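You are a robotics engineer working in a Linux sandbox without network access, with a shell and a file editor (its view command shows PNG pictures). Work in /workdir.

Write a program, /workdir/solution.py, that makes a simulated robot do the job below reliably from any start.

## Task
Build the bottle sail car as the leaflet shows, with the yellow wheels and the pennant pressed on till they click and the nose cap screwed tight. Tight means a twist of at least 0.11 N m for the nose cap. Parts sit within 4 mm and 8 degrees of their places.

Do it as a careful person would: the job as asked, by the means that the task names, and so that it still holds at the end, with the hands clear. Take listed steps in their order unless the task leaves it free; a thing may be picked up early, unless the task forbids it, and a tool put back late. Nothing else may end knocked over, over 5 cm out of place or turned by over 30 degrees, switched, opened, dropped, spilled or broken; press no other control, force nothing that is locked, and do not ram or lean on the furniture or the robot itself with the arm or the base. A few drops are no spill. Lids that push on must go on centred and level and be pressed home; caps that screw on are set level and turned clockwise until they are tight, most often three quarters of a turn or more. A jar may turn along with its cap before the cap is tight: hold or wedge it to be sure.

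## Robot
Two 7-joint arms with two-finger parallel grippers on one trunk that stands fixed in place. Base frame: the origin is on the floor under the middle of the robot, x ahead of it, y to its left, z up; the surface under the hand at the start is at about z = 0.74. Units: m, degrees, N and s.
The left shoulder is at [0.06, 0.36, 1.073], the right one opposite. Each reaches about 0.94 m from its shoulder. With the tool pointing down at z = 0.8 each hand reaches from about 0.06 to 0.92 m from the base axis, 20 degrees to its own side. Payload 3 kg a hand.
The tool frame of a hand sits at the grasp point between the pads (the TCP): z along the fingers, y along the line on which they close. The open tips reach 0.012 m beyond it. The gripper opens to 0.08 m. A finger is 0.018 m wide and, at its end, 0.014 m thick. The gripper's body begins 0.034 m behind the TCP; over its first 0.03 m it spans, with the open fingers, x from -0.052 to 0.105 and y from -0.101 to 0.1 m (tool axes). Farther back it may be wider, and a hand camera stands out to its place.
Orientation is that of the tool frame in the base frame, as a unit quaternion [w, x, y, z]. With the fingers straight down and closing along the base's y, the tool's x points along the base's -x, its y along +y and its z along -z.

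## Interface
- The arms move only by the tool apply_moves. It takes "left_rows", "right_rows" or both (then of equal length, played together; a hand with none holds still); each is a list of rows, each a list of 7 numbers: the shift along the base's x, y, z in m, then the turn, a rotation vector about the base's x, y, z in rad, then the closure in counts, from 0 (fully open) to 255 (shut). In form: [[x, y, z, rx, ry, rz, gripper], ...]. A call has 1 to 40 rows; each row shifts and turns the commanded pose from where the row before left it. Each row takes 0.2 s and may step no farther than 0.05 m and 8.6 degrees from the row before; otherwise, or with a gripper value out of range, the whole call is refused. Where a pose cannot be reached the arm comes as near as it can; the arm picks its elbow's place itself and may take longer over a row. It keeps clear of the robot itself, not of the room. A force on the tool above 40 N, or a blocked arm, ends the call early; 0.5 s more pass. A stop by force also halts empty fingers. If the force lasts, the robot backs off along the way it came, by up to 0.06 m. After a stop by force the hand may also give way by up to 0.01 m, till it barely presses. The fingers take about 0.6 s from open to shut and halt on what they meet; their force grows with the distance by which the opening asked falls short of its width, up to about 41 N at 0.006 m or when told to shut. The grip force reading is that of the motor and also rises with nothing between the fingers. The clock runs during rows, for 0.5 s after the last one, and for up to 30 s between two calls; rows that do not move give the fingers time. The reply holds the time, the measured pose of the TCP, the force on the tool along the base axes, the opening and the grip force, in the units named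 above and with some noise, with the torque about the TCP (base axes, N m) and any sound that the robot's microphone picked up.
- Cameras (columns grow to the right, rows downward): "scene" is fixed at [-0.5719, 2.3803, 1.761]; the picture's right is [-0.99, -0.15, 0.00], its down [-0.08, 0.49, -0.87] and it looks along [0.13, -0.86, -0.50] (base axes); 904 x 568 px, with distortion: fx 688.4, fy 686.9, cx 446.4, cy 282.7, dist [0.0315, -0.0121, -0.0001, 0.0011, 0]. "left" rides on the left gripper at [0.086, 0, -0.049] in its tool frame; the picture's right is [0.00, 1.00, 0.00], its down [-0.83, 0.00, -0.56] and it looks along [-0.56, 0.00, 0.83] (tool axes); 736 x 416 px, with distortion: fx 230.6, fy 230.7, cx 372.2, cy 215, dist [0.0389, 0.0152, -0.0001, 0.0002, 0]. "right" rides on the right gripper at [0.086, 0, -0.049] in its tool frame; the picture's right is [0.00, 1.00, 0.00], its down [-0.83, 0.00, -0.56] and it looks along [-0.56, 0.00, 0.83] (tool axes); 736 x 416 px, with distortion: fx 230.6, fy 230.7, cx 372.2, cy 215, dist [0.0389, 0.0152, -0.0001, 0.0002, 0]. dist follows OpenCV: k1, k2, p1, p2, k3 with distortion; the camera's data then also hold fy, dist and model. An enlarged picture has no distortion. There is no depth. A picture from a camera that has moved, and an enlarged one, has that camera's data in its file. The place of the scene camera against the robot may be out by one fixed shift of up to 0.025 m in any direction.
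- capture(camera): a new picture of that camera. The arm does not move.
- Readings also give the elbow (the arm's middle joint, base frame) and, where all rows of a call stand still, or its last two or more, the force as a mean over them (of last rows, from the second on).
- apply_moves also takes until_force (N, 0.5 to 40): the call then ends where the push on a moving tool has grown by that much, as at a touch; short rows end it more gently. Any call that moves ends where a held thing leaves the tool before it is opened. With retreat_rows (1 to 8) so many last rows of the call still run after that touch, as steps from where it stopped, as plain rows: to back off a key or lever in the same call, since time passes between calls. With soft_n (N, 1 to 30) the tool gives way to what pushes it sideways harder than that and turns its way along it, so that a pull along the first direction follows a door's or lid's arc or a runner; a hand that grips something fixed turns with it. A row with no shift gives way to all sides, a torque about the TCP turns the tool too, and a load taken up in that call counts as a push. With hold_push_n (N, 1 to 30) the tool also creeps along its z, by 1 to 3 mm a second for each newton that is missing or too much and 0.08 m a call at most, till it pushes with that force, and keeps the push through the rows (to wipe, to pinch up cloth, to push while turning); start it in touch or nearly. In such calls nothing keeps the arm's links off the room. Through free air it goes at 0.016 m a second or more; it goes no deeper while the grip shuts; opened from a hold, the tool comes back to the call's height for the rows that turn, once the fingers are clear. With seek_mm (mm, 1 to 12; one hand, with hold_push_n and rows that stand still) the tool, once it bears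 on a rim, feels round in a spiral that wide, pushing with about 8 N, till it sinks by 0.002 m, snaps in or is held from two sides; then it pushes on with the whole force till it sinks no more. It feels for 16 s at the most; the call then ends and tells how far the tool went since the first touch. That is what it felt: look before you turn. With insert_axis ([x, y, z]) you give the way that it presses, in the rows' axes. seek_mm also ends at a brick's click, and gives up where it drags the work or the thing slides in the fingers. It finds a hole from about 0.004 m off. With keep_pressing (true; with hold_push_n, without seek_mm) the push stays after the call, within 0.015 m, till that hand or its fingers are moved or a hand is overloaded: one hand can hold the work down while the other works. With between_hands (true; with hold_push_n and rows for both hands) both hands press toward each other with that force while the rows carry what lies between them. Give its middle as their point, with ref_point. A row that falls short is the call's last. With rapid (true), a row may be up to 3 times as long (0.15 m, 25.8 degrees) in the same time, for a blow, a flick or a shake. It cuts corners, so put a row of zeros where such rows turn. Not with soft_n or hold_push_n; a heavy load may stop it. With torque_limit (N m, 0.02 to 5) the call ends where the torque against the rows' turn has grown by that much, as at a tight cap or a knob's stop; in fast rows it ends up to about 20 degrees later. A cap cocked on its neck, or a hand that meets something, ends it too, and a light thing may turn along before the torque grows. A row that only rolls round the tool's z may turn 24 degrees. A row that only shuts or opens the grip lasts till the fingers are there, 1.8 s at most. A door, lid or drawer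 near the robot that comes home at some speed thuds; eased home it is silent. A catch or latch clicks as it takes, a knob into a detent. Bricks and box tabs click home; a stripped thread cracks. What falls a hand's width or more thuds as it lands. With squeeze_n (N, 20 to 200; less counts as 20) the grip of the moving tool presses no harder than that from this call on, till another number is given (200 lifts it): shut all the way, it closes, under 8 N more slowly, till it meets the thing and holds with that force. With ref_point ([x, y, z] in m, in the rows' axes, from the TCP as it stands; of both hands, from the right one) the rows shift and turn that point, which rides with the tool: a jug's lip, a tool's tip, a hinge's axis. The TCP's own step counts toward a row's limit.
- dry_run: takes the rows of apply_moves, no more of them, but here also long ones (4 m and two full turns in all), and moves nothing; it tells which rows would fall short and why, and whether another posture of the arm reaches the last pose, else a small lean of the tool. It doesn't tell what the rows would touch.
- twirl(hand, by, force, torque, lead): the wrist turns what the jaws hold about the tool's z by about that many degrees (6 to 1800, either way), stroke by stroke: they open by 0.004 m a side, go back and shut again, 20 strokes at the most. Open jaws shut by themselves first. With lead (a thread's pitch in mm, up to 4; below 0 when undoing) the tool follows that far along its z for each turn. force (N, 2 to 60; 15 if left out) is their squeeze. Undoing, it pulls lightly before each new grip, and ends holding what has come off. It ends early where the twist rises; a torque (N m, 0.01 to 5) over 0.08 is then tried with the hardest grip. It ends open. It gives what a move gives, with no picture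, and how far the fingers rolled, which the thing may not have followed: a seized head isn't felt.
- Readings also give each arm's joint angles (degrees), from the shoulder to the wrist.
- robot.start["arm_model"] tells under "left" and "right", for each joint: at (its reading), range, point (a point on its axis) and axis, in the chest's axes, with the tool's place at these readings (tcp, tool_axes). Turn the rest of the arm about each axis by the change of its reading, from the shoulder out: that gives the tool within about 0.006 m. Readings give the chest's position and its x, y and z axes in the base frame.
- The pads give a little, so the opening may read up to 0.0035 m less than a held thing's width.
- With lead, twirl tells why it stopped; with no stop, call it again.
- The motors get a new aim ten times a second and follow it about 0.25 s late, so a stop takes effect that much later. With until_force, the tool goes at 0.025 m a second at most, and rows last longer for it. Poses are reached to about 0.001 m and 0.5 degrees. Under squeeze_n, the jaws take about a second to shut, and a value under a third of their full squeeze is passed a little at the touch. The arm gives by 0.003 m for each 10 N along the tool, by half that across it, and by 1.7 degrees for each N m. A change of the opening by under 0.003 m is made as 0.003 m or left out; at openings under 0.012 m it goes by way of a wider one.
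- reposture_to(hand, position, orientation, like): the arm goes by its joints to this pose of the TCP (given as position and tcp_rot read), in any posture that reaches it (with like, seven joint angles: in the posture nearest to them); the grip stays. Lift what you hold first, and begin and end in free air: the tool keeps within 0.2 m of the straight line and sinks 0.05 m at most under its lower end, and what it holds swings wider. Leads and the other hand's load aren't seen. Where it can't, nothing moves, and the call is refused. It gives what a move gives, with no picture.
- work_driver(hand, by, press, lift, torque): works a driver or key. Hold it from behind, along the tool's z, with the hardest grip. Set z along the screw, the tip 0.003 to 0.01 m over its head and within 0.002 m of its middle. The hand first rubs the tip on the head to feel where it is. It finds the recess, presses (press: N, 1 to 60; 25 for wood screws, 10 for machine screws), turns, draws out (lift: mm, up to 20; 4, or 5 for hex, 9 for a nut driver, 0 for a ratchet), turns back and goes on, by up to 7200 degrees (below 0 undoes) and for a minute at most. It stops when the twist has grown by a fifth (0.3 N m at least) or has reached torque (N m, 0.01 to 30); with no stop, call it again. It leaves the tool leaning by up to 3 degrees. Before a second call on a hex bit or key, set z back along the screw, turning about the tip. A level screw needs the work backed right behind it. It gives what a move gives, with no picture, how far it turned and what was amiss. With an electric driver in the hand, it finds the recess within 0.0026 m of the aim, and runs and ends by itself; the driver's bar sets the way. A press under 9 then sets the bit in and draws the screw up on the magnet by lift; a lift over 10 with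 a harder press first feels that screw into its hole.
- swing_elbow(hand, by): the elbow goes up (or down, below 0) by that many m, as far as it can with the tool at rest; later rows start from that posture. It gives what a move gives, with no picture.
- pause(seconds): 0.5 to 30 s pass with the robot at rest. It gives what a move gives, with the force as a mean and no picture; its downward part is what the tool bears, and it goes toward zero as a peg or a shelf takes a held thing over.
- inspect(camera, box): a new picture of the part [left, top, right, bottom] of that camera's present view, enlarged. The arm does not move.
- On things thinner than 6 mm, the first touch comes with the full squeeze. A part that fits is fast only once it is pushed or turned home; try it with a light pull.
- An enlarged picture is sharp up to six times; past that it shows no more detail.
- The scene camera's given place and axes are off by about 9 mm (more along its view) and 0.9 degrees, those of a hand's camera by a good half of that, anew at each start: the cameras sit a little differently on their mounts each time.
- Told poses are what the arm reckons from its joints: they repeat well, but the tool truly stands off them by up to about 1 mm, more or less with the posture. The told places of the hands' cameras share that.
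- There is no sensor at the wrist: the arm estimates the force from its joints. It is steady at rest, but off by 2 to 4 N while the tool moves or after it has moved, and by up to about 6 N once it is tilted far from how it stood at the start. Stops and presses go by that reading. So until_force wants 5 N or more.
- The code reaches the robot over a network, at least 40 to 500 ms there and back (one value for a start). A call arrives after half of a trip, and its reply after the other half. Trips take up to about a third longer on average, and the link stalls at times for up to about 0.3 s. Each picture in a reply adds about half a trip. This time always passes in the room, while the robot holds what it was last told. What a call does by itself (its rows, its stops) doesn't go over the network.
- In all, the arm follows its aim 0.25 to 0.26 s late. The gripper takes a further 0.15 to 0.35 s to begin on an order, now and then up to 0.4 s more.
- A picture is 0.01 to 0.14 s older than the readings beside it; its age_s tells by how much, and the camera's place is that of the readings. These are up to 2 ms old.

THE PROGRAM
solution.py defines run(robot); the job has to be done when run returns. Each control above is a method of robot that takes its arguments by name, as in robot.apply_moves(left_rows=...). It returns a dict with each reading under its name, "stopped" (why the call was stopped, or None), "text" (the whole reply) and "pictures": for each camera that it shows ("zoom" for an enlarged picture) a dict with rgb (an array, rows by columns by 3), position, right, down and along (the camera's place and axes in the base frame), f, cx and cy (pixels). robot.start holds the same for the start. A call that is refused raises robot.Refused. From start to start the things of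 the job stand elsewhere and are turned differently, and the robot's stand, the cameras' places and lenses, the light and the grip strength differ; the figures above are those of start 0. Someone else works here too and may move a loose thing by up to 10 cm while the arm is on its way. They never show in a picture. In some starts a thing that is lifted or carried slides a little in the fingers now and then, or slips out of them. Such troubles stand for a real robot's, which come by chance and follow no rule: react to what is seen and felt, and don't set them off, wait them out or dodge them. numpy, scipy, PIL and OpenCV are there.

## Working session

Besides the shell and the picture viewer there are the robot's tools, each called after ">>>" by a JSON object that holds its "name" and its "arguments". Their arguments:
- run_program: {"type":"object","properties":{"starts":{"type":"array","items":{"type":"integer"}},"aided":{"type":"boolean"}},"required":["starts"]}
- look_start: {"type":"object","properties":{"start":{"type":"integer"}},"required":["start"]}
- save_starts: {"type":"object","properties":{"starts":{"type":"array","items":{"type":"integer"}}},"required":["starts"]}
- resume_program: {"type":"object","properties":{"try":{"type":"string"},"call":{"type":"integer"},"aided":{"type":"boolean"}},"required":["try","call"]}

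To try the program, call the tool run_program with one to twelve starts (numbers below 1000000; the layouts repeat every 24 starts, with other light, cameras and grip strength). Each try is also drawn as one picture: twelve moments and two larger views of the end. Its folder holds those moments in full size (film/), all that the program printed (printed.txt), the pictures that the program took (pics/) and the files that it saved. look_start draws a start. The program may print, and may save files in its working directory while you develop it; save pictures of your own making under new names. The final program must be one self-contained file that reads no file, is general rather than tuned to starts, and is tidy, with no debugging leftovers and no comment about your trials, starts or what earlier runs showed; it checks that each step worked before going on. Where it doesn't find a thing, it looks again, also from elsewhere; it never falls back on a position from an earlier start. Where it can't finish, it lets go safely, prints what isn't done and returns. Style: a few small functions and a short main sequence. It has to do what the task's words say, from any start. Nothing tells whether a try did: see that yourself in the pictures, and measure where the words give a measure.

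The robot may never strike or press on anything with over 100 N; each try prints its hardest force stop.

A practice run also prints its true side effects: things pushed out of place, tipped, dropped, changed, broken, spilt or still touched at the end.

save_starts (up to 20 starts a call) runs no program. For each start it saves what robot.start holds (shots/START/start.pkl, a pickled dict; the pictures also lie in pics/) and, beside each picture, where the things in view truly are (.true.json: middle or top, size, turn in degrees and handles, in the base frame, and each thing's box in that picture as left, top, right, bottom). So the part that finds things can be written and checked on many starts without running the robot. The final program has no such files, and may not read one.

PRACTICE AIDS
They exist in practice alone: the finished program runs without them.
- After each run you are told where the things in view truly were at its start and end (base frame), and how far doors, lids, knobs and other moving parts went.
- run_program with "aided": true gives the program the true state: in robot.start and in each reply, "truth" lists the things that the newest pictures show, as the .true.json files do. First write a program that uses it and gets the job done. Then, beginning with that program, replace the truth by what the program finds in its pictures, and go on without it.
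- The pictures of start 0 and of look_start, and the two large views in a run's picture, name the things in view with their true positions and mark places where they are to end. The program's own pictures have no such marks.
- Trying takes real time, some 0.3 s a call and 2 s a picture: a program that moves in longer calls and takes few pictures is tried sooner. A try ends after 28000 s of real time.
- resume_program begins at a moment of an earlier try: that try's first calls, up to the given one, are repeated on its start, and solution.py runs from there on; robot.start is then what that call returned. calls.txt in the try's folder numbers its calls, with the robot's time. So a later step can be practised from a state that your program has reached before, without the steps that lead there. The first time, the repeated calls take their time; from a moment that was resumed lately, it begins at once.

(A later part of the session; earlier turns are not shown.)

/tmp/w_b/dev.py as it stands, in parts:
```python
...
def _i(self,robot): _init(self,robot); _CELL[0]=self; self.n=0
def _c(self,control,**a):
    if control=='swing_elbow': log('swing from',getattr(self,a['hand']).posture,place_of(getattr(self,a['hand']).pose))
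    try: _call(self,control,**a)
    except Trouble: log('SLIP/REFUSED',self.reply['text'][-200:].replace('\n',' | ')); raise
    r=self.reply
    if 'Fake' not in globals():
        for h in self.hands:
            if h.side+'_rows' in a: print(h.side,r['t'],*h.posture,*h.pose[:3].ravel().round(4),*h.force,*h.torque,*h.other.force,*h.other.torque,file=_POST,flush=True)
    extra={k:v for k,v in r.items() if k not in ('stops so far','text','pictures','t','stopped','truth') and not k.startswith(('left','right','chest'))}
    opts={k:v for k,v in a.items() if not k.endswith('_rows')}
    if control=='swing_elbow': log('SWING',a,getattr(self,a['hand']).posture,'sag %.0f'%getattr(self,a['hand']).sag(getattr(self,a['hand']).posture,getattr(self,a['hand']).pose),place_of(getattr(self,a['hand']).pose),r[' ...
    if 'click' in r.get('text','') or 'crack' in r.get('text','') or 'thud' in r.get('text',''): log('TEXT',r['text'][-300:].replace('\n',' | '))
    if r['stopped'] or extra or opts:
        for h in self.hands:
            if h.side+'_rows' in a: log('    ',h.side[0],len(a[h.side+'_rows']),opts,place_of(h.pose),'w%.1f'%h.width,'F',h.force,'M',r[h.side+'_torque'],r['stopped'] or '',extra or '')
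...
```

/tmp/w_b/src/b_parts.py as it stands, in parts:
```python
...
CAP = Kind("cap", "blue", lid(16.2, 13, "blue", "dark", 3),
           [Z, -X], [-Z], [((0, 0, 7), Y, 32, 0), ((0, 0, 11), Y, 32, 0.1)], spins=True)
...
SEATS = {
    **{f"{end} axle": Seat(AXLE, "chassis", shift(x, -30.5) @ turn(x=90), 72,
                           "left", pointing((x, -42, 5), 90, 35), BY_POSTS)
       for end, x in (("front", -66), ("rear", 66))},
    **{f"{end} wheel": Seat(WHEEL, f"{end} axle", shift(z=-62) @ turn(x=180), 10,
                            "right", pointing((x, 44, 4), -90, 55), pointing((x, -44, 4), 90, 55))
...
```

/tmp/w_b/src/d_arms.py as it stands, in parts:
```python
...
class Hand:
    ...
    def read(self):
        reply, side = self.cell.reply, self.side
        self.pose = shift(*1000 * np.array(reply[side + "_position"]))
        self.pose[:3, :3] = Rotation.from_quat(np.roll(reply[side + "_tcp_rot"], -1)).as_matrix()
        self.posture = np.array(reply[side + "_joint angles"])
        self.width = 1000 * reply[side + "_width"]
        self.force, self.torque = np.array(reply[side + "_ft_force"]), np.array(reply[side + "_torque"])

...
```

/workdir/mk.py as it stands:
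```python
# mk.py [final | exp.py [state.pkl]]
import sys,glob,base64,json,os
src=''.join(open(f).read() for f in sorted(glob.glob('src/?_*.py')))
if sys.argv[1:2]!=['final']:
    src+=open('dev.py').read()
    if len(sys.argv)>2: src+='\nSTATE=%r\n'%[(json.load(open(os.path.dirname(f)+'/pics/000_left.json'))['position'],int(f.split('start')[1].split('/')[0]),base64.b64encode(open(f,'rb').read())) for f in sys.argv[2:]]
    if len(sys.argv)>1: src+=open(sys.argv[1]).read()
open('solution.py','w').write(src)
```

```bash
cd /workdir && cat src/e_planning.py
```

```text
# ---------------------------------------------------------------- planning

MIDDLE = np.array([600.0, 0.0])  # where both hands reach best
MEETING = (620, 0, 900)  # where one hand takes a thing from the other
OPENING, NARROW = 18, 9  # how much wider than a thing the jaws are when they come to it
LOOKOUTS = [(440, 380, 1080, -20), (440, 380, 1080, 0), (480, 170, 1090, 0), (620, 440, 1090, -50), (760, 400, 1120, -90)]
ELBOW_ROOM = np.repeat([100, 76, 54, 30], [4, 2, 3, 3])  # round each of these balls the robot lets no other arm in
WALL_ROOM = (80, 95, 110, 125, 72, 72)  # round the balls of the forearm, at the table's ends
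STROKE = 40  # how far the cap can be turned at a time above the deck


def arm_balls(arm, posture, tool):
    """The middles of balls along an arm: six for forearm and wrist, and then the hand's."""
    _, (points,), (axes,) = arm.forward(posture[None])
    elbow, wrist = points[3], points[5]
    return np.vstack([wrist + np.outer((0.25, 0.5, 0.75, 1), elbow - wrist), wrist + np.outer((50, -50), axes[5]),
                      moved(tool, [(0, 0, -130), (0, 0, -180), (0, 0, -230), (0, -70, -70), (0, 0, -70), (0, 70, -70)])])


class Room:
    """Tells how far a hand, at some opening and with some load, would be from everything else.

    beside is the stance of the other arm, or None if that arm will be out of the way.
    """

    def __init__(self, hand, width, beside, load=(), ignore=(), extra=()):
        ignore = [*hand.load, *ignore, *(() if beside else hand.other.load)]
        things = [thing for thing in hand.cell.things if thing not in ignore] + list(extra)
        self.hand, self.balls = hand, np.full((len(ELBOW_ROOM), 3), 1e4)
        points = np.vstack([np.zeros(3)] + [thing.skin for thing in things])
        if beside:
            self.balls = arm_balls(hand.other.arm, beside.posture, beside.pose)
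            points = np.vstack([points, moved(beside.pose, hand_skin(round(beside.width)))])
        solids = fingers(round(width)) + HAND_BODY
        solids += [Solid(thing.kind.envelope.corners, pose=inv(hand.pose) @ thing.pose) for thing in load]
        self.corners = np.vstack([solid.corners for solid in solids])
        self.planes = np.vstack([solid.planes for solid in solids])
        self.firsts = np.cumsum([0] + [len(solid.planes) for solid in solids[:-1]])
        self.low, self.high = self.corners.min(axis=0)[:, None] - 30, self.corners.max(axis=0)[:, None] + 30
        self.tree, self.points = cKDTree(points, balanced_tree=False), np.r_[points.T, np.ones((1, len(points)))]

    def at(self, tool, posture):
        corners, balls = moved(tool, self.corners), arm_balls(self.hand.arm, posture, tool)
        cell, arm = self.hand.cell, balls[:6]
        gap = min((corners[:, 2] - cell.floor(corners)).min(), arm[:, 2].min() - TABLE - 62,
                  cell.inset(corners)[1].min() - 10, (cell.inset(arm)[1] - WALL_ROOM).min(),
                  self.tree.query(arm, distance_upper_bound=120)[0].min() - 62,
                  (np.linalg.norm(balls[:, None] - self.balls, axis=2) - ELBOW_ROOM[:, None] - ELBOW_ROOM).min())
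        if gap > 0:
            points = inv(tool)[:3] @ self.points
            points = points[:, ((points > self.low) & (points < self.high)).all(axis=0)]
            heights = np.split(self.planes[:, :3] @ points + self.planes[:, 3:], self.firsts[1:])
            gap = min(gap, *(solid.max(axis=0).min(initial=30) for solid in heights))
        return gap


@functools.lru_cache(None)
def hand_skin(width):
    return np.vstack([solid.skin(7) for solid in fingers(width) + HAND_BODY])


def joint_path(hand, start, posture, goal, goal_posture):
    """Tool poses, a row apart, that take the joints evenly from one posture to another."""
    tools = hand.arm.forward(np.linspace(posture, goal_posture, 80))[0]
    slips = np.linspace(step_between(tools[0], start), step_between(tools[-1], goal), 80)
    path = [start]
    for tool in map(stepped, tools, slips):
        if max(gap_between(path[-1], tool) / (32, 6.3)) > 1:
            path += line(path[-1], tool, 48, 8.4)
    return path[1:] + line(path[-1], goal)


def route(hand, goal):
    """A clear way to a pose: back along the fingers and up as far as need be, across by the joints, and down.

    It comes in two legs if the elbow has to be raised before the way down.
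    """
    arm, room, ends = hand.arm, Room(hand, hand.width, hand.other, hand.load), np.array([hand.pose, goal])
    gaps = np.minimum([room.at(hand.pose, hand.posture), room.at(goal, arm.solve(goal)[0][0])], 10) - 1

    def ending(posture, path, berth):
        checks = np.array([pose for a, b in zip(path, path[1:]) for pose in line(a, b, 20)])
        aways = np.linalg.norm(checks[:, None, :2, 3] - ends[:, :2, 3], axis=2)
        margins = (gaps + 0.15 * (aways - 20).clip(0)).min(axis=1).clip(max=berth)
        for tool, posture, margin in zip(checks, arm.track(posture, checks), margins):
            if room.at(tool, posture) < margin:
                return None
        return posture

    for berth, height, back in itertools.product((22, 6), (0, 30, 80, 150, 230, 320), (0, 50)):
        backs = ends @ shift(z=-back)
        tops = [shift(z=max(0, backs[:, 2, 3].min() + height - pose[2, 3])) @ pose for pose in backs]
        (easy,), (strain,) = arm.solve(tops[1])
        if np.isinf(strain) or gaps[1] < -3:
            continue
        across = line(ends[0], backs[0], 30) + line(backs[0], tops[0], 30) + tops[:1]
        across += joint_path(hand, tops[0], list(arm.track(hand.posture, across))[-1], tops[1], easy)
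        down = tops[1:] + line(tops[1], backs[1], 30) + line(backs[1], goal, 30)
        if (posture := ending(hand.posture, across, berth)) is not None:
            sags = hand.sag(posture, tops[1]) > SAG
            if ending(easy if sags else posture, down, berth) is not None and hand.can_follow(across + down):
                return [across, down] if sags else [across + down]
    return None


def travel(hand, goal, legs=None):
    """Takes a hand to a pose. If there is no way, the other hand makes room, unless it is holding something."""
    legs, other = legs or route(hand, goal), hand.other
    if not legs and not other.gripping and (away := route(other, lookout_pose(other))):
        travel(other, lookout_pose(other), away)
        legs = route(hand, goal)
    stop = None if legs else "there is no clear way"
    for number, leg in enumerate(legs or ()):
        if number and not stop:
            hand.raise_elbow()
        stop = stop or hand.follow(leg + leg[-1:] * 2)
    if stop or max(gap_between(hand.pose, goal) / (4, 2)) > 1:
        hand.shunned.append(goal)
        raise Trouble(f"the {hand.side} hand did not arrive: {stop}")


def lookout_pose(hand, lookout=LOOKOUTS[0]):
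    x, y, z, towards = lookout
    return pointing((x, y * hand.outward, z), towards * hand.outward, 10, camera_over=False)


def park(hand, lookout=LOOKOUTS[0]):
    """Takes a hand out of the way, to where its camera overlooks the table."""
    if max(gap_between(hand.pose, lookout_pose(hand, lookout))) > 4:
        travel(hand, lookout_pose(hand, lookout))


def vantages(hand, point, distance, avoid=(), elevations=(30, 45, 65), targets=()):
    """Poses from which the camera sees a point, the best first: unblocked and unlike the eyes to avoid."""
    tools = []
    for azimuth, elevation, off_axis in itertools.product(range(0, 360, 20), elevations, (10, 30, 50)):
        frame = shift(*point) @ turn(z=azimuth) @ turn(y=elevation - 90 + off_axis) @ DOWN
        tools.append(frame @ turn(y=-off_axis) @ shift(z=-distance) @ turn(y=off_axis) @ shift(*-place_of(LENS)))
    postures, costs = hand.arm.solve(tools)
    eyes = place_of(np.array(tools) @ LENS)
    costs += np.abs(postures - hand.posture).max(axis=1) / 400
    for eye in avoid:
        costs += 2 * ((eyes - point) @ unit(eye - point) / distance) ** 2
    bodies = [body for thing in hand.cell.things if thing not in targets for body in thing.bodies()]
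    bodies += [(solid, hand.other.pose) for solid in fingers(round(hand.other.width)) + HAND_BODY]
    marks = point + 8 * np.vstack([np.eye(3), -np.eye(3)[:2]])
    room = Room(hand, hand.width, hand.other, hand.load)
    usable = [i for i in np.argsort(costs)[:60] if costs[i] < np.inf and room.at(tools[i], postures[i]) > 20]
    for i in usable:
        costs[i] += 5 * np.any([solid.hides(moved(inv(pose), eyes[i]), moved(inv(pose), marks))
                                for solid, pose in bodies], axis=0).mean()
    return [tools[i] for i in sorted(usable, key=costs.__getitem__)]


def take_vantage(hand, point, distance, **wishes):
    """Brings the camera to a place from where it sees a point. Tells whether there was one."""
    for tool in vantages(hand, point, distance, **wishes)[:4]:
        if legs := route(hand, tool):
            travel(hand, tool, legs)
            return True
    return False


Grip = collections.namedtuple("Grip", "tool width cost")
Stance = collections.namedtuple("Stance", "pose posture width")
Plan = collections.namedtuple("Plan", "cost hand width opening start end goal", defaults=(None,) * 6)


@functools.lru_cache(None)
def grips(kind):
    """The ways to hold a part with nothing but the pads touching it: the tool's pose in the part's frame."""
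    offsets = np.array([(0, 0), (0, 4), (0, 8), (3, 2), (-3, 2), (6, 7), (-6, 7), (0, 11.5 if kind is FIN else 10)])
    shifts, ways = np.c_[offsets[:, 0], 0 * offsets[:, 0], -offsets[:, 1]], []
    costs = 0.04 * np.abs(offsets).sum(axis=1) + (offsets[:, 1] > 8)
    for (middle, closing, width, cost), tilt, flip in itertools.product(
            kind.pinches, range(0, 360, 10), (0,) if kind.spins else (0, 180)):
        tool = shift(*middle) @ swung(np.eye(4), Y, closing) @ turn(y=tilt) @ turn(z=flip)
        clear, skin = np.ones(len(shifts), bool), moved(inv(tool), kind.skin)
        for solid in fingers(width + 4) + HAND_BODY:
            near = skin[solid.distance(skin) < 14]
            clear[clear] = (solid.distance(near - shifts[clear, None]) > 1.4).all(axis=1)
        ways += [Grip(tool @ shift(*shifts[i]), width, cost + costs[i]) for i in np.flatnonzero(clear)]
    return ways


def grips_on(thing):
    """The ways to hold a thing. If it is in a hand, the last one is the way it is held."""
    if not isinstance(thing.carrier, Hand):
        return grips(thing.kind)
    tool = inv(thing.offset)
    spin = turn(z=90 - heading(tool[:, 1])) if thing.kind.spins else np.eye(4)
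    return grips(thing.kind) + [Grip(spin @ tool, round(thing.carrier.width + 1), 0)]


def alike_poses(kind, pose):
    """The poses in which a part would look and sit the same."""
    if not kind.spins:
        return np.array([pose])
    level = heading(pose[2, :2]) if abs(pose[2, 2]) < 0.99 else 0
    return np.array([pose @ turn(z=level + spin) for spin in range(0, 360, 15)])


def apart(poses, pose):
    """The distances and the angles between many poses and one."""
    cosines = ((poses[..., :3, :3] * pose[:3, :3]).sum(axis=(-2, -1)) - 1) / 2
    return np.linalg.norm(place_of(poses) - place_of(pose), axis=-1), np.degrees(np.arccos(cosines.clip(-1, 1)))


def shyness(poses, shunned):
    """An extra cost for poses that are near ones where something went wrong."""
    return sum(1.5 * (distances < 60) * (angles < 14) for distances, angles in (apart(poses, pose) for pose in shunned))


class Reach:
    """What it costs to have a hand on a thing at some pose, for each of the thing's grips.

    There the jaws are wider than the thing by opening, and the tool is near the pose like, if that is given.
    The empty hand comes and goes along its fingers, the thing along way, and there has to be room for some more
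    motions. The car may by then be in car_pose, and the other arm in the stance beside.
    """

    def __init__(self, hand, thing, pose, opening=OPENING, like=None, way=45 * Z, motions=(), car_pose=None,
                 beside=None, cost=0.0):
        self.hand, self.pose, self.opening, self.grips = hand, pose, opening, grips_on(thing)
        self.motions = [shift(*share * way) for share in (0.25, 0.55, 1) if way.any()] + list(motions)
        self.tools = alike_poses(thing.kind, pose)[None] @ np.array([grip.tool for grip in self.grips])[:, None]
        tilts = np.degrees(np.arccos(-self.tools[..., 2, 2].clip(-1, 1)))
        corners = np.vstack([solid.corners for solid in fingers(min(grip.width for grip in self.grips)) + HAND_BODY])
        usable = (tilts < 95) & ((self.tools[..., 2, :3] @ corners.T).min(axis=2) + self.tools[..., 2, 3] > TABLE)
        costs = cost + 0.3 * (tilts / 45) ** 2 + 2 * self.tools[..., 2, 1] ** 2 + shyness(self.tools, hand.shunned)
        costs += (hand.outward * (250 * self.tools[..., 1, 2] - self.tools[..., 1, 3]) / 170).clip(0)  # wrist across
        if like is not None:
            distances, angles = apart(self.tools, like)
            usable, costs = usable & (distances < 14) & (angles < 17), costs + (angles / 12) ** 2
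        elif beside is None and hand.other.held not in (None, thing):
            beside = hand.other
        self.costs, self.unsolved = np.where(usable, costs, np.inf), usable
        self.postures = np.zeros((*tilts.shape, 7))
        car = [] if car_pose is None else list(hand.cell.built.values())
        extra = [Thing(each.kind, car_pose @ inv(car[0].pose) @ each.pose) for each in car]
        self.rooms = functools.lru_cache(None)(lambda width: [
            Room(hand, min(80, width + opening), beside, ignore=[thing] + car, extra=extra + left)
            for left in ([Thing(thing.kind, pose)], [])])
        self.best = functools.lru_cache(None)(self.best)

    def least(self, wanted=False):
        """A lower bound on the cost of each grip. For the wanted grips it includes the arm's strain."""
        fresh = self.unsolved & np.reshape(wanted, (-1, 1))
        if fresh.any():
            self.postures[fresh], strains = self.hand.arm.solve(self.tools[fresh])
            self.costs[fresh] += strains
            self.unsolved &= ~fresh
        return self.costs.min(axis=1)

    def best(self, index):
        """The cost of a grip with the room round it taken into account, and the tool's pose for it."""
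        best, (full, empty) = (np.inf, None), self.rooms(self.grips[index].width)
        for spin in np.argsort(self.costs[index]):
            cost, tool, posture = self.costs[index, spin], self.tools[index, spin], self.postures[index, spin]
            if cost >= best[0]:
                break
            gap = full.at(tool, posture)
            cost += 0.25 * max(0, 4 - gap)
            checks = [(full, tool @ shift(z=-back)) for back in (11, 25, 45)] + [(empty, m @ tool) for m in self.motions]
            if gap > 0.8 and cost < best[0] and all(room.at(pose, posture) > 0.8 for room, pose in checks):
                best = cost, tool
        return best


class Holding:
    """The reach of a hand that has the thing already."""

    def __init__(self, hand):
        self.hand, self.opening, self.grips = hand, 0, grips_on(hand.held)

    def least(self, wanted=False):
        return np.r_[np.full(len(self.grips) - 1, np.inf), 0]

    def best(self, index):
        return 0, self.hand.pose


def plan_grip(starts, ends):
    """The cheapest grip that serves both at one of the starts and at one of the ends."""
    best = Plan(np.inf)
    for start, end in itertools.product(starts, ends):
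        if start.hand is not end.hand:
            continue
        own = np.array([grip.cost for grip in start.grips])
        hopeful = own + start.least() + end.least() < best.cost
        hopeful &= own + start.least(hopeful) + end.least() < best.cost
        bounds = own + start.least() + end.least(hopeful)
        for index in np.argsort(bounds):
            if bounds[index] >= best.cost:
                break
            if start.best(index)[0] < np.inf:
                (first, pick), (second, place) = start.best(index), end.best(index)
                if own[index] + first + second < best.cost:
                    best = Plan(own[index] + first + second, start.hand, start.grips[index].width, start.opening,
                                pick, place, end.pose)
    return best


def feasible(reaches):
    return any(plan_grip([reach], [reach]).hand for reach in reaches)


def group_points(cell, thing):
    """Points on a thing and on all that rides on it, in its own frame."""
    return moved(inv(thing.pose), np.vstack([np.r_[each.corners, each.skin] for each in cell.group(thing)]))


def settled(cell, thing, pose):
    """The pose that a thing takes, with all that rides on it, when it is set on the table like this."""
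    points = group_points(cell, thing)
    if len(points) > len(thing.kind.corners) + len(thing.kind.skin):
        planes = ConvexHull(points).equations
        depths = -(planes[:, :3] @ thing.kind.middle + planes[:, 3]) / (planes[:, :3] @ -pose[2, :3]).clip(min=1e-6)
        pose = swung(pose, planes[depths.argmin(), :3], -Z)
    return shift(z=cell.floor(moved(pose, thing.kind.middle)) - moved(pose, points)[:, 2].min()) @ pose


def footing(cell, feet, others):
    """How much room there is round footprints (the last axis but one) before other points or the table's rim."""
    feet = np.concatenate([feet[..., :2], 0 * feet[..., :1]], axis=-1)
    gaps = cKDTree(others * (1, 1, 0)).query(feet, distance_upper_bound=150)[0]
    return np.min([gaps, *cell.inset(feet)], axis=0).min(axis=-1)


def free_spots(cell, thing, up, yaw, near=MIDDLE, keep_out=np.zeros((0, 3))):
    """Some places, well apart, where a thing can rest turned so with room round it: a cost and the pose."""
    pose = turn(z=yaw) @ swung(np.eye(4), up, Z) @ shift(*-thing.kind.middle)
    points = moved(pose, group_points(cell, thing))
    foot, height = np.unique((points[:, :2] / 12).round(), axis=0) * 12, np.ptp(points[:, 2])
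    others = np.vstack([other.skin for other in cell.things if other is not thing and not other.rides(thing)]
                       + [keep_out[keep_out[:, 2] < TABLE + height + 40]])
    places = np.array(list(itertools.product(range(440, 840, 15), range(-600, 700, 15))), float)
    places = places[np.linalg.norm(places - near, axis=1) < 450]
    gaps, wanted = footing(cell, places[:, None] + foot, others), 60 + height / 2
    costs = np.linalg.norm(places - near, axis=1) / 250 + 1.8 * (1 - gaps / wanted).clip(0)
    costs[gaps < 14] = np.inf
    for _ in range(5):
        if costs.min() < np.inf:
            place = places[costs.argmin()]
            yield costs.min(), settled(cell, thing, shift(*place) @ pose)
            costs[np.linalg.norm(places - place, axis=1) < 70] = np.inf


def stops_for(cell, thing, ups, **wishes):
    """Free spots for a thing, in each way that it can rest and be turned, the best first."""
    stops = [stop for up in ups for yaw in ((0,) if thing.kind.spins and abs(up[2]) == 1 else range(0, 360, 30))
             for stop in free_spots(cell, thing, up, yaw, **wishes)]
    return sorted(stops, key=lambda stop: stop[0])


def plan_regrip(cell, thing, starts, ends):
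    """Where to set a thing down on the way, so that it can be taken anew with a grip that suits one of the ends."""
    best = Plan(np.inf)
    for cost, pose in stops_for(cell, thing, thing.kind.stops)[:90]:
        if cost + 1.5 >= best.cost:
            break
        there = [Reach(hand, thing, pose) for hand in {reach.hand for reach in starts + ends}]
        plan = plan_grip(starts, there)
        if cost + plan.cost < best.cost:
            cost += plan.cost + plan_grip(there, ends).cost
            best = plan._replace(cost=cost) if cost < best.cost else best
    return best


def plan_meeting(cell, thing, starts, ends):
    """How to hold a thing up, so that the other hand can take it with a grip that suits one of the ends."""
    best = Plan(np.inf)
    givers = [start for start in starts if any(end.hand is start.hand.other for end in ends)]
    for up, yaw in itertools.product([X, -X, Z, -Z] + [Y, -Y] * (not thing.kind.spins), range(0, 360, 45)):
        pose = shift(*MEETING) @ turn(z=yaw) @ swung(np.eye(4), up, Z) @ shift(*-thing.kind.middle)
        for giver in {start.hand for start in givers}:
            plan = plan_grip(givers, [Reach(giver, thing, pose, 12)])
            if plan.cost + 1 < best.cost:
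                stance = Stance(plan.end, giver.arm.solve(plan.end)[0][0], plan.width + 6)
                cost = plan.cost + plan_grip([Reach(giver.other, thing, pose, way=0 * Z, beside=stance)], ends).cost
                best = plan._replace(cost=cost) if cost < best.cost else best
    return best


def plan_rest(cell, thing, starts, near=MIDDLE):
    """Any place near another where a thing can be set down."""
    for _, pose in stops_for(cell, thing, thing.kind.stops + thing.kind.falls, near=near)[:90]:
        plan = plan_grip(starts, [Reach(hand, thing, pose, 12) for hand in {start.hand for start in starts}])
        if plan.hand:
            return plan
    return Plan(np.inf)


def plan_nudge(cell, thing):
    """A level stroke of the shut fingers that pushes a thing to where it has more room."""
    points, middle = thing.skin, moved(thing.pose, thing.kind.spot)
    others = np.vstack([other.skin for other in cell.things if other is not thing and not other.rides(thing)])
    strokes = []
    for towards in range(0, 360, 30):
        way, across = turn(z=towards)[:3, :2].T
        gaps = footing(cell, points + np.multiply.outer((15, 30, 50), way)[:, None], others)
        cost = np.linalg.norm((middle + 50 * way)[:2] - MIDDLE) / 100 - gaps.clip(max=40).sum() / 30
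        path = points[np.abs((points - middle) @ across) < 10]
        behind = middle + (((path - middle) @ way).min() - 18) * way
        for hand, spin, tilt, z in itertools.product(
                cell.hands, range(0, 360, 90), (0, 25), np.arange(TABLE + 14, path[:, 2].max() + 10.5, 3)):
            start = pointing((*behind[:2], z), towards + spin, tilt)
            strokes.append((cost + (z - TABLE) / 20 + tilt / 50, hand, start, shift(*55 * way) @ start))
    rooms = {hand: [Room(hand, 0, None, ignore=left) for left in ([], [thing])] for hand in cell.hands}
    for cost, hand, start, end in sorted(strokes, key=lambda each: each[0] + shyness(each[2], each[1].shunned)):
        full, empty = rooms[hand]
        if all(empty.at(pose, hand.posture) > 1 for pose in [start] + line(start, end, 10)):
            tools = [start, shift(z=20) @ start, shift(z=45) @ start, end]
            postures, strains = hand.arm.solve(tools)
            if strains.max() < np.inf and all(full.at(*each) > 1 for each in zip(tools[:3], postures)):
                return Plan(cost, hand, start=start, end=end)
    return Plan(np.inf)


def swings(seat, pose):
    """The motions to both ends of a stroke, if a part is screwed into a seat at that pose."""
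    return [pose @ turn(z=side * STROKE / 2) @ inv(pose) for side in (1, -1) if seat.kind is CAP]


def work_tools(cell, seats):
    """The hands' poses at the car while some seats are filled, in the chassis' frame."""
    tools = []
    for seat in seats:
        hand = getattr(cell, seat.side)
        pose = seat.pose if seat.base == "chassis" else SEATS[seat.base].pose @ seat.pose
        motions = [np.eye(4), shift(*(seat.stroke + 20) * pose[:3, 2])] + swings(seat, pose)
        tools += [(hand, motion @ seat.tool) for motion in motions] + [(hand.other, seat.hold)]
    return tools


def stand_of(car):
    """The pose that the car would have, where it is, on all four wheels."""
    return shift(*place_of(car.pose)[:2], TABLE + 21) @ turn(z=heading(car.pose[:3, 0]))


def plan_work_place(cell, seats, yaw):
    """Where the car is to stand while some seats are filled, the room taken up there, and the loose parts in it."""
    tools, car = work_tools(cell, seats), cell.group(cell.car)
    loose = [thing for thing in cell.things if thing.kind in KIT[3:] and thing not in car and not holder_of(cell, thing)]
    body = box((-100, 100), (-44, 44), (-21, 36)).skin(12)
    area = np.vstack([body + (0, side, 0) for side in (-35, 35)] + [moved(tool, hand_skin(50)) for _, tool in tools])
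    present = stand_of(cell.car)
    poses = np.array([shift(x, y, TABLE + 21) @ turn(z=yaw + extra) for x in range(520, 800, 20)
                      for y in range(-160, 200, 20) for extra in range(-30, 31, 15)] + [present])
    gaps = footing(cell, np.array([moved(pose, body[body[:, 2] < -20]) for pose in poses]),
                   np.vstack([thing.skin for thing in cell.things if thing not in loose + car]))
    usable = (gaps > 10) & (cell.floor(place_of(poses)) == TABLE)
    poses, tree = poses[usable], cKDTree(area)
    solved = [hand.arm.solve(poses @ tool) for hand, tool in tools]
    in_way = [[thing for thing in loose if tree.query(moved(inv(pose), thing.corners[::3]), distance_upper_bound=40)[0]
               .min() < 5 + thing.kind.radius / 3] for pose in poses]
    costs = (1 - gaps[usable] / 30).clip(0) + 2 * np.mean([strains for _, strains in solved], axis=0)
    costs += 0.4 * np.array([len(things) for things in in_way]) + 0.8 * (poses != present).any(axis=(1, 2))
    costs += shyness(poses, cell.shunned)
    rooms = {hand: Room(hand, 60, None, ignore=loose + car) for hand in cell.hands}
    best = np.inf, None
    for i in np.argsort(costs):
        if costs[i] >= best[0]:
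            break
        gap = min(rooms[hand].at(poses[i] @ tool, postures[i]) for (hand, tool), (postures, _) in zip(tools, solved))
        if gap > 2:
            best = min(best, (costs[i] + max(0, 1 - gap / 8), i))
    if best[1] is None:
        raise Trouble("there is no place to work on the car")
    return poses[best[1]], moved(poses[best[1]], area), in_way[best[1]]
```

```bash
cd /workdir && cat src/g_finding.py
```

```text
# ---------------------------------------------------------------- finding

def lattice(xs, ys, z):
    return np.stack(np.broadcast_arrays(*np.meshgrid(xs, ys, indexing="ij"), z), axis=-1)


def balance(hand):
    """Sets a camera's gains so that the table's top has its own tint and a middling brightness."""
    view = hand.view()
    rgb = view.sample(view.rgb, lattice(range(600, 1000, 8), hand.eye[1] + np.arange(-300, 300, 8), TABLE))
    rgb = rgb[np.ptp(rgb, axis=-1) < 0.3 * rgb.max(axis=-1)]
    hand.gains = hand.gains * TABLE_TINT / np.median(rgb, axis=0)


def find_table(cell, views):
    """Finds the table's near edge and its ends by the strip of wood along that edge."""
    ys, best = np.arange(-1100, 1100, 10.0), 0
    for yaw in np.arange(-8, 8.1, 0.5):
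        grid = moved(turn(z=yaw), lattice(np.arange(380, 720, 2.0), ys, TABLE - 6))
        rgb = np.array([view.sample(view.rgb, grid) for view in views])
        warmth = (rgb[..., 0] - rgb[..., 2]) / (rgb.sum(axis=-1) + 0.05)
        strip = (warmth - np.maximum(np.roll(warmth, 7, axis=1), np.roll(warmth, -7, axis=1))).max(axis=0)
        strip = np.max([np.roll(strip, k, axis=0) for k in range(-2, 3)], axis=0).clip(0, 0.05)
        row = strip.sum(axis=1).argmax()
        if strip[row].sum() > best:
            best, run = strip[row].sum(), np.cumsum(strip[row] - 0.012)
            last = (run - np.minimum.accumulate(run)).argmax()
            first = run[:last + 1].argmin()
            cell.table = turn(z=yaw) @ shift(380 + 2 * row, (ys[first] + ys[last]) / 2)
            cell.table_half = (ys[last] - ys[first]) / 2


def find_leaflet(cell, views):
    """Finds the leaflet: a slanting sheet that is brighter than the table round its foot."""
    rim = [(0, y, 0) for y in range(-200, 201, 20)] + [(z / 2, y, z) for z in range(20, 120, 20) for y in (-212, 212)]
    inward = np.array([(5, 0, 10) if z == 0 else (0, -np.sign(y) * 10, 0) for _, y, z in rim])
    seen = [evidence(cell, view, "paper", 1) for view in views]
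    places, best = lattice(range(650, 1250, 8), range(-400, 400, 8), TABLE).reshape(-1, 1, 3), (0, None)
    for yaw in range(-39, 40, 3):
        inner, outer = (places + moved(turn(z=yaw), rim + side * inward) for side in (0.7, -1.5))
        scores = sum((view.sample(image, inner).clip(0) * view.sample(-image, outer).clip(0)).mean(axis=1)
                     for view, image in zip(views, seen))
        if scores.max() > best[0]:
            best = scores.max(), shift(*places[scores.argmax(), 0]) @ turn(z=yaw)
    if best[0] > 0.04:
        cell.things.append(Thing(LEAFLET, best[1]))


def evidence(cell, view, colour, shrink):
    """How pixels speak for (up to 0.5) or against a colour; 0 where hands or known things account for them."""
    known = [body for thing in cell.things for body in thing.bodies() if body[0].colour in (colour, "paper")]
    covered = cv2.dilate(view.paint(view.blockers + known, shrink), np.ones((3, 3)), iterations=1 + (shrink == 1))
    return (cv2.resize(view.mask(colour), covered.shape[::-1], interpolation=cv2.INTER_AREA) - 0.5) * (1 - covered)


def patches(cell, views, colour):
    """The places on the table where a colour shows, the largest first, each with the hand that saw it."""
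    found = []
    for hand, view in zip(cell.hands, views):
        shown = (evidence(cell, view, colour, 1) > 0).astype(np.uint8)
        _, _, stats, middles = cv2.connectedComponentsWithStats(shown)
        for size, middle in zip(stats[1:, cv2.CC_STAT_AREA], middles[1:]):
            place = view.at_height(middle, TABLE + 40)
            if size > 3 and min(cell.inset(place)) > -20 and place[0] < 1100:
                found.append((size * view.scale(place) ** 0.5 * hand.sees(place), hand, place))
    return [each[1:] for each in sorted(found, key=lambda each: -each[0])]


def guesses(cell, thing, up, view, place):
    """The two likeliest poses in which a thing, resting so, would account for the colour seen round a place."""
    kind, shrink, found = thing.kind, 4, []
    pad = int(min(0.4 * kind.radius + 8, 45) * view.scale(place) / shrink) + 1
    seen, pixel = np.pad(evidence(cell, view, kind.colour, shrink), pad), view.pixels(place)
    rest = settled(cell, thing, swung(np.eye(4), up, Z))
    height, margin = moved(rest, kind.spot)[2] - cell.floor(moved(rest, kind.middle)), 25 * (up is kind.stand)

    def stood(yaw, pixel):
        spot = view.at_height(pixel, cell.floor(view.at_height(pixel, TABLE + 4 + height), margin) + height)
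        return shift(*spot) @ turn(z=yaw) @ shift(*-moved(rest, kind.spot)) @ rest

    for yaw in range(0, 1 if kind.spins and abs(up[2]) == 1 else 180 if kind is BOARD else 360, 15):
        thing.pose = stood(yaw, pixel)
        shape = view.paint([body for each in cell.group(thing) for body in each.bodies()], shrink, kind.colour)
        _, overlap, _, corner = cv2.minMaxLoc(cv2.matchTemplate(seen, shape, cv2.TM_CCORR))
        thing.pose = stood(yaw, pixel + shrink * (np.array(corner) - pad))
        if overlap > 1 and min(cell.inset(thing.middle)) > 20 and (up is not kind.stand or holder_of(cell, thing)):
            found.append((overlap * Match(view, thing, 3, thing.bodies()).support() ** 2, thing.pose))
    return sorted(found, key=lambda each: -each[0])[:2]


def holder_of(cell, thing):
    """The holder, in a list, if the thing is posed as it would stand in one."""
    kind = thing.kind
    if kind.holder and cell.floor(thing.middle, 25) > TABLE and angle_between(thing.pose[2, :3], kind.stand) < 8:
        return [Thing(kind.holder, swung(thing.pose, kind.stand, Z))]
    return []


def ways_to_lie(kind, leaning):
    """The directions of a part that may point up, with their odds: on a level floor, or else leaning on something."""
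    ups = kind.stops + kind.falls
    if not leaning:
        return [(up, 0.8 if rank else 1) for rank, up in enumerate([kind.stand] * bool(kind.holder) + ups)]
    tilted = np.array([unit(turn(*25 * axis)[:3, :3] @ up) for up in ups for axis in (X, -X, Y, -Y, Z, -Z)
                       if abs(unit(up) @ axis) < 0.9])
    if kind.spins:
        tilted = np.c_[-np.hypot(*tilted[:, :2].T), 0 * tilted[:, 1], tilted[:, 2]]
    return [(up, 0.75) for up in np.unique(tilted.round(1), axis=0)]


def recognise(cell, things, place, views, helper=None):
    """If one of the things shows at a place, gives it its pose and returns it. A helper hand may add its view."""
    fitted, loose, play = [], [], np.max([hand.play for hand in cell.hands], axis=0)
    for leaning in (False, True):
        for thing in {thing.kind: thing for thing in things}.values():
            found = [(merit * odds ** 5, odds, pose) for up, odds in ways_to_lie(thing.kind, leaning)
                     for merit, pose in guesses(cell, thing, up, views[0], place)]
            for _, odds, thing.pose in sorted(found, key=lambda each: -each[0])[:6 if leaning else 4]:
                holder = holder_of(cell, thing)
                if helper and not fitted and helper.sees(thing.middle):
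                    loose = [helper.view(thing.middle, 1.4 * thing.kind.radius + 35)]
                size = FLAT if thing.kind is BOARD else LEANING if leaning else RESTING
                support, hits = fit({thing: (shift(*thing.middle), size)}, views + loose, cell.things + holder, (3, 10),
                                    loose, play, LEANING if size is RESTING and not holder else None)
                fitted.append((support * odds, share_of(hits[0]), thing, thing.pose))
        if not fitted:
            return None
        _, share, thing, thing.pose = max(fitted, key=lambda each: each[0])
        if share > 0.7 or thing.kind is BOARD or holder_of(cell, thing):
            break
    level = min(angle_between(up, thing.pose[2, :3]) for up in thing.kind.stops + thing.kind.falls) < 4
    thing.vague = not holder_of(cell, thing) and (share < 0.75 or not level and not thing.kind.spins or leaning)
    new = all(np.linalg.norm(other.middle - thing.middle) > 30 for other in cell.all(thing.kind))
    return thing if new and shows(views[0], thing, cell.things + holder_of(cell, thing)) else None


def find(cell, colour, views):
    """Looks for the lost things of one colour in both hands' pictures of the table, and takes note of them."""
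    tried = []
    while (things := [thing for thing in cell.lost if thing.kind.colour == colour]) and len(tried) < 7:
        untried = [(hand, place) for hand, place in patches(cell, views, colour)
                   if all(seer is not hand or np.linalg.norm(place - spot) > 15 for seer, spot in tried)]
        if not untried:
            break
        tried.append(untried[0])
        hand, place = untried[0]
        close = hand.view(place, 1.4 * max(thing.kind.radius for thing in things) + 15)
        if thing := recognise(cell, things, place, [close], hand.other):
            cell.note(thing)
            cell.things += holder_of(cell, thing)


def study(cell, thing):
    """Finds anew how a loose thing lies, from close by and from two sides."""
    place, reach, views = moved(thing.pose, thing.kind.spot), 1.2 * thing.kind.radius + 20, []
    for hand in sorted(cell.free_hands, key=lambda hand: np.linalg.norm(hand.eye - place)):
        while len(views) < 2 and take_vantage(hand, place, 150 + reach, elevations=(45, 65), targets=[thing],
                                              avoid=[place_of(view.camera) for view in views]):
            views.append(hand.view(place, reach))
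    cell.lose(thing)
    if not (views and recognise(cell, [thing], place, views)):
        raise Trouble(f"the {thing.kind.name} can't be made out")
    cell.note(thing)
    thing.vague = False


def still_there(cell, thing):
    """Checks on a thing from afar, and follows it if it has shifted a little."""
    before = thing.pose
    for hand in sorted(cell.hands, key=lambda hand: np.linalg.norm(hand.eye - thing.middle)):
        if hand.sees(thing.middle):
            view = hand.view(thing.corners)
            fit({thing: doubt(thing)[:2]}, [view], cell.things, (3, 8), (), hand.play)
            found = shows(view, thing, cell.things)
            if not found or max(misfit(thing, before)) < 4:
                thing.pose = before
            if found:
                return True
    return False


def survey(cell, kit=KIT):
    """Checks on the loose things and looks for lost ones, from one lookout after another."""
    for lookout in LOOKOUTS:
        for hand in cell.hands:
            park(hand, lookout)
        for thing in [thing for thing in cell.things if thing.kind in kit[2:] and thing.carrier is None]:
            if lookout is LOOKOUTS[0] and not still_there(cell, thing):
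                cell.lose(thing)
        colours = [kind.colour for kind in kit if any(thing.kind is kind for thing in cell.lost)]
        views = [hand.view() for hand in cell.hands if colours]
        for colour in dict.fromkeys(colours):
            find(cell, colour, views)
        if not any(thing.kind in kit for thing in cell.lost):
            return
    raise Trouble("out of sight: " + ", ".join(thing.kind.name for thing in cell.lost if thing.kind in kit))


def look_round(cell):
    """Finds the table and the leaflet afresh, and forgets where everything else was."""
    for hand in cell.hands:
        park(hand, LOOKOUTS[1])
        balance(hand)
    for thing in [thing for thing in cell.things if thing.kind in KIT]:
        cell.lose(thing)
    cell.things, views = [], [hand.view() for hand in cell.hands]
    find_table(cell, views)
    find_leaflet(cell, views)


def get_bearings(cell):
    """Calibrates the cameras, at first from high up and then, with everything found, from close by."""
    for kit, distances, elevations in ((KIT[:3], (400, 380, 360, 340), (55, 70)),
                                       (KIT, (320, 300, 280, 170, 150), (30, 45, 65))):
        look_round(cell)
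        survey(cell, kit)
        for hand in cell.hands:
            calibrate(hand, distances, elevations)
```

```bash
cd /workdir && python - <<'E'
s=open('dev.py').read()
s=s.replace("def _c(self,control,**a):\n","class Cap(Exception): pass\nTIME_CAP=2000\ndef _c(self,control,**a):\n    if self.reply['t']>TIME_CAP and 'Fake' not in globals(): raise Cap()\n")
s+='''
_run=run
def run(robot):
    try: _run(robot)
    except Cap: print('DEV CAP; not done:',[n for n in SEATS if n not in _CELL[0].built])
'''
open('dev.py','w').write(s)
E
python mk.py && python -c "import solution"
```

```text
(no output)
```

>>> {"name": "run_program", "arguments": {"starts": [154,155,156]}}

```text
start 154: the program ran to its end; ended at 1109 s after 755 calls; force stops 0; side effects: car axle0 on the floor; picture: runs/030_start154/film.png
truly, at the start (base frame, m): car chassis middle [0.64, 0.056, 0.762], turned -124.0 degrees; wheel axle middle [0.545, 0.409, 0.77], turned -75.0 degrees; wheel axle middle [0.565, 0.337, 0.77], turned -75.0 degrees; body bottle middle [0.623, 0.234, 0.811], turned 10.0 degrees; sail mast middle [0.673, -0.384, 0.836], turned -118.0 degrees; striped sail middle [0.715, -0.271, 0.794], turned -118.0 degrees; tail fin middle [0.568, -0.304, 0.774], turned -118.0 degrees; cap wheel middle [0.664, 0.443, 0.77], turned -75.0 degrees; cap wheel middle [0.683, 0.37, 0.77], turned -75.0 degrees; nose cap middle [0.547, 0.471, 0.752], turned 66.0 degrees; mast pennant middle [0.48, -0.014, 0.745], turned 174.0 degrees; sail car first parts board middle [0.616, 0.351, 0.756], turned -75.0 degrees; sail car second parts board middle [0.644, -0.278, 0.757], turned -118.0 degrees; leaflet middle [0.934, 0.068, 0.873], turned -93.0 degrees
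truly, at the end (base frame, m): car chassis middle [0.824, 0.536, 0.765], turned -90.0 degrees; wheel axle middle [0.63, 0.767, 0.013], turned -71.0 degrees; wheel axle middle [0.785, 0.602, 0.756], turned -86.0 degrees; body bottle middle [0.606, 0.629, 0.802], turned 70.0 degrees; sail mast middle [0.673, -0.384, 0.836], turned -118.0 degrees; striped sail middle [0.715, -0.271, 0.794], turned -118.0 degrees; tail fin middle [0.568, -0.304, 0.774], turned -118.0 degrees; cap wheel middle [0.664, 0.443, 0.77], turned -75.0 degrees; cap wheel middle [0.683, 0.37, 0.77], turned -75.0 degrees; nose cap middle [0.547, 0.471, 0.752], turned 67.0 degrees; mast pennant middle [0.529, -0.465, 0.745], turned -138.0 degrees; sail car first parts board middle [0.616, 0.351, 0.756], turned -75.0 degrees; sail car second parts board middle [0.644, -0.278, 0.757], turned -118.0 degrees
something slipped out of the left hand; backing off
the chassis can't be made out; backing off
the axle is not where it was; backing off
the chassis can't be made out; backing off
out of sight: axle; backing off
out of sight: axle; backing off
out of sight: axle; backing off
out of sight: axle; backing off
out of sight: axle; backing off
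out of sight: axle; backing off
Not done: front axle, rear axle, rear wheel, front wheel, bottle, cap, fin, mast, sail, pennant, the last check

start 155: the program ran to its end; ended at 2000 s after 951 calls; force stops 1, the hardest at 40 N; side effects: car bottle is still touched; car cap is still touched; picture: runs/030_start155/film.png
truly, at the start (base frame, m): car chassis middle [0.722, 0.019, 0.762], turned -73.0 degrees; wheel axle middle [0.7, 0.349, 0.77], turned -88.0 degrees; wheel axle middle [0.703, 0.274, 0.77], turned -88.0 degrees; body bottle middle [0.607, -0.026, 0.802], turned 48.0 degrees; sail mast middle [0.86, -0.356, 0.837], turned -77.0 degrees; striped sail middle [0.82, -0.244, 0.794], turned -77.0 degrees; tail fin middle [0.73, -0.365, 0.774], turned -77.0 degrees; cap wheel middle [0.823, 0.356, 0.77], turned -88.0 degrees; cap wheel middle [0.826, 0.281, 0.77], turned -88.0 degrees; nose cap middle [0.743, 0.478, 0.746], turned 70.0 degrees; mast pennant middle [0.565, -0.22, 0.745], turned 99.0 degrees; sail car first parts board middle [0.756, 0.276, 0.756], turned -88.0 degrees; sail car second parts board middle [0.77, -0.296, 0.757], turned -77.0 degrees
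truly, at the end (base frame, m): car chassis middle [0.66, -0.04, 0.776], turned -75.0 degrees; wheel axle middle [0.677, -0.104, 0.761], turned -75.0 degrees; wheel axle middle [0.642, 0.023, 0.761], turned -75.0 degrees; body bottle middle [0.652, -0.015, 0.792], turned -165.0 degrees; sail mast middle [0.86, -0.356, 0.837], turned -77.0 degrees; striped sail middle [0.82, -0.244, 0.794], turned -77.0 degrees; tail fin middle [0.73, -0.365, 0.774], turned -77.0 degrees; cap wheel middle [0.679, 0.033, 0.761], turned -75.0 degrees; cap wheel middle [0.714, -0.094, 0.761], turned -75.0 degrees; nose cap middle [0.755, 0.059, 0.779], turned -157.0 degrees; mast pennant middle [0.565, -0.22, 0.745], turned 99.0 degrees; sail car first parts board middle [0.756, 0.276, 0.756], turned -88.0 degrees; sail car second parts board middle [0.77, -0.296, 0.757], turned -77.0 degrees; leaflet middle [1.071, 0.009, 0.873], turned -84.0 degrees
the chassis is not where it was; backing off
the cap does not go over the neck; backing off
the left hand did not arrive: there is no clear way
the cap can't be reached; backing off
the cap does not go over the neck; backing off
the left hand did not arrive: there is no clear way
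the jaws did not get round the cap; backing off
the right hand did not arrive: there is no clear way
the right hand did not arrive: stopped in row 2 (right hand): the force on the tool passed its limit at 40 N (the readings are from after the stop) (hand on the other arm); the commanded pose is now the measured one; backing off
the right hand did not arrive: there is no clear way
the right hand did not arrive: stopped in row 3 (left hand): the held thing left the tool; the commanded pose is now the measured one; backing off
the right hand did not arrive: there is no clear way
the cap does not go over the neck; backing off
DEV CAP; not done: ['cap', 'fin', 'mast', 'sail', 'pennant']

start 156: the program ran to its end; ended at 1089 s after 895 calls; force stops 0; side effects: car axle0 on the floor; picture: runs/030_start156/film.png
truly, at the start (base frame, m): car chassis middle [0.678, 0.037, 0.762], turned -73.0 degrees; wheel axle middle [0.656, 0.407, 0.77], turned -90.0 degrees; wheel axle middle [0.656, 0.332, 0.77], turned -90.0 degrees; body bottle middle [0.531, 0.094, 0.802], turned -83.0 degrees; sail mast middle [0.802, -0.337, 0.837], turned -73.0 degrees; striped sail middle [0.754, -0.227, 0.794], turned -73.0 degrees; tail fin middle [0.673, -0.354, 0.774], turned -73.0 degrees; cap wheel middle [0.779, 0.408, 0.77], turned -90.0 degrees; cap wheel middle [0.779, 0.333, 0.77], turned -90.0 degrees; nose cap middle [0.821, -0.007, 0.746], turned -8.0 degrees; mast pennant middle [0.646, -0.297, 0.754], turned 170.0 degrees; sail car first parts board middle [0.709, 0.332, 0.756], turned -90.0 degrees
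truly, at the end (base frame, m): car chassis middle [0.662, 0.078, 0.768], turned 178.0 degrees; wheel axle middle [0.269, 0.55, 0.042], turned 125.0 degrees; wheel axle middle [0.728, 0.08, 0.753], turned 177.0 degrees; body bottle middle [0.572, 0.543, 0.802], turned 6.0 degrees; sail mast middle [0.802, -0.337, 0.837], turned -73.0 degrees; striped sail middle [0.754, -0.227, 0.794], turned -73.0 degrees; tail fin middle [0.673, -0.354, 0.774], turned -73.0 degrees; cap wheel middle [0.78, 0.408, 0.77], turned -90.0 degrees; cap wheel middle [0.779, 0.333, 0.77], turned -90.0 degrees; nose cap middle [0.821, -0.007, 0.746], turned -8.0 degrees; mast pennant middle [0.646, -0.297, 0.754], turned 170.0 degrees; sail car first parts board middle [0.709, 0.332, 0.756], turned -90.0 degrees; sail car second parts board middle [0.708, -0.282, 0.757], turned -73.0 degrees
truly, parts that move: pink kit box right front ear turns from 90 (shut) to 0 (open) degrees: -0 at the start, -0 to -0 on the way, -0 at the end; pink kit box right side turns from 90 (shut) to 0 (open) degrees: 0 at the start, 0 to 0 on the way, 0 at the end; pink kit box right back ear turns from 90 (shut) to 0 (open) degrees: 0 at the start, 0 to 0 on the way, 0 at the end; pink kit box right lid wing turns from 90 (shut) to 0 (open) degrees: 0 at the start, 0 to 0 on the way, 0 at the end; pink kit box inner wall turns from 90 (shut) to 0 (open) degrees: 0 at the start, 0 to 0 on the way, 0 at the end
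something slipped out of the left hand; backing off
out of sight: axle; backing off
out of sight: axle; backing off
out of sight: axle; backing off
out of sight: axle; backing off
out of sight: axle; backing off
out of sight: axle; backing off
out of sight: axle; backing off
out of sight: axle; backing off
out of sight: axle; backing off
out of sight: axle; backing off
Not done: rear axle, rear wheel, front wheel, bottle, cap, fin, mast, sail, pennant, the last check
```

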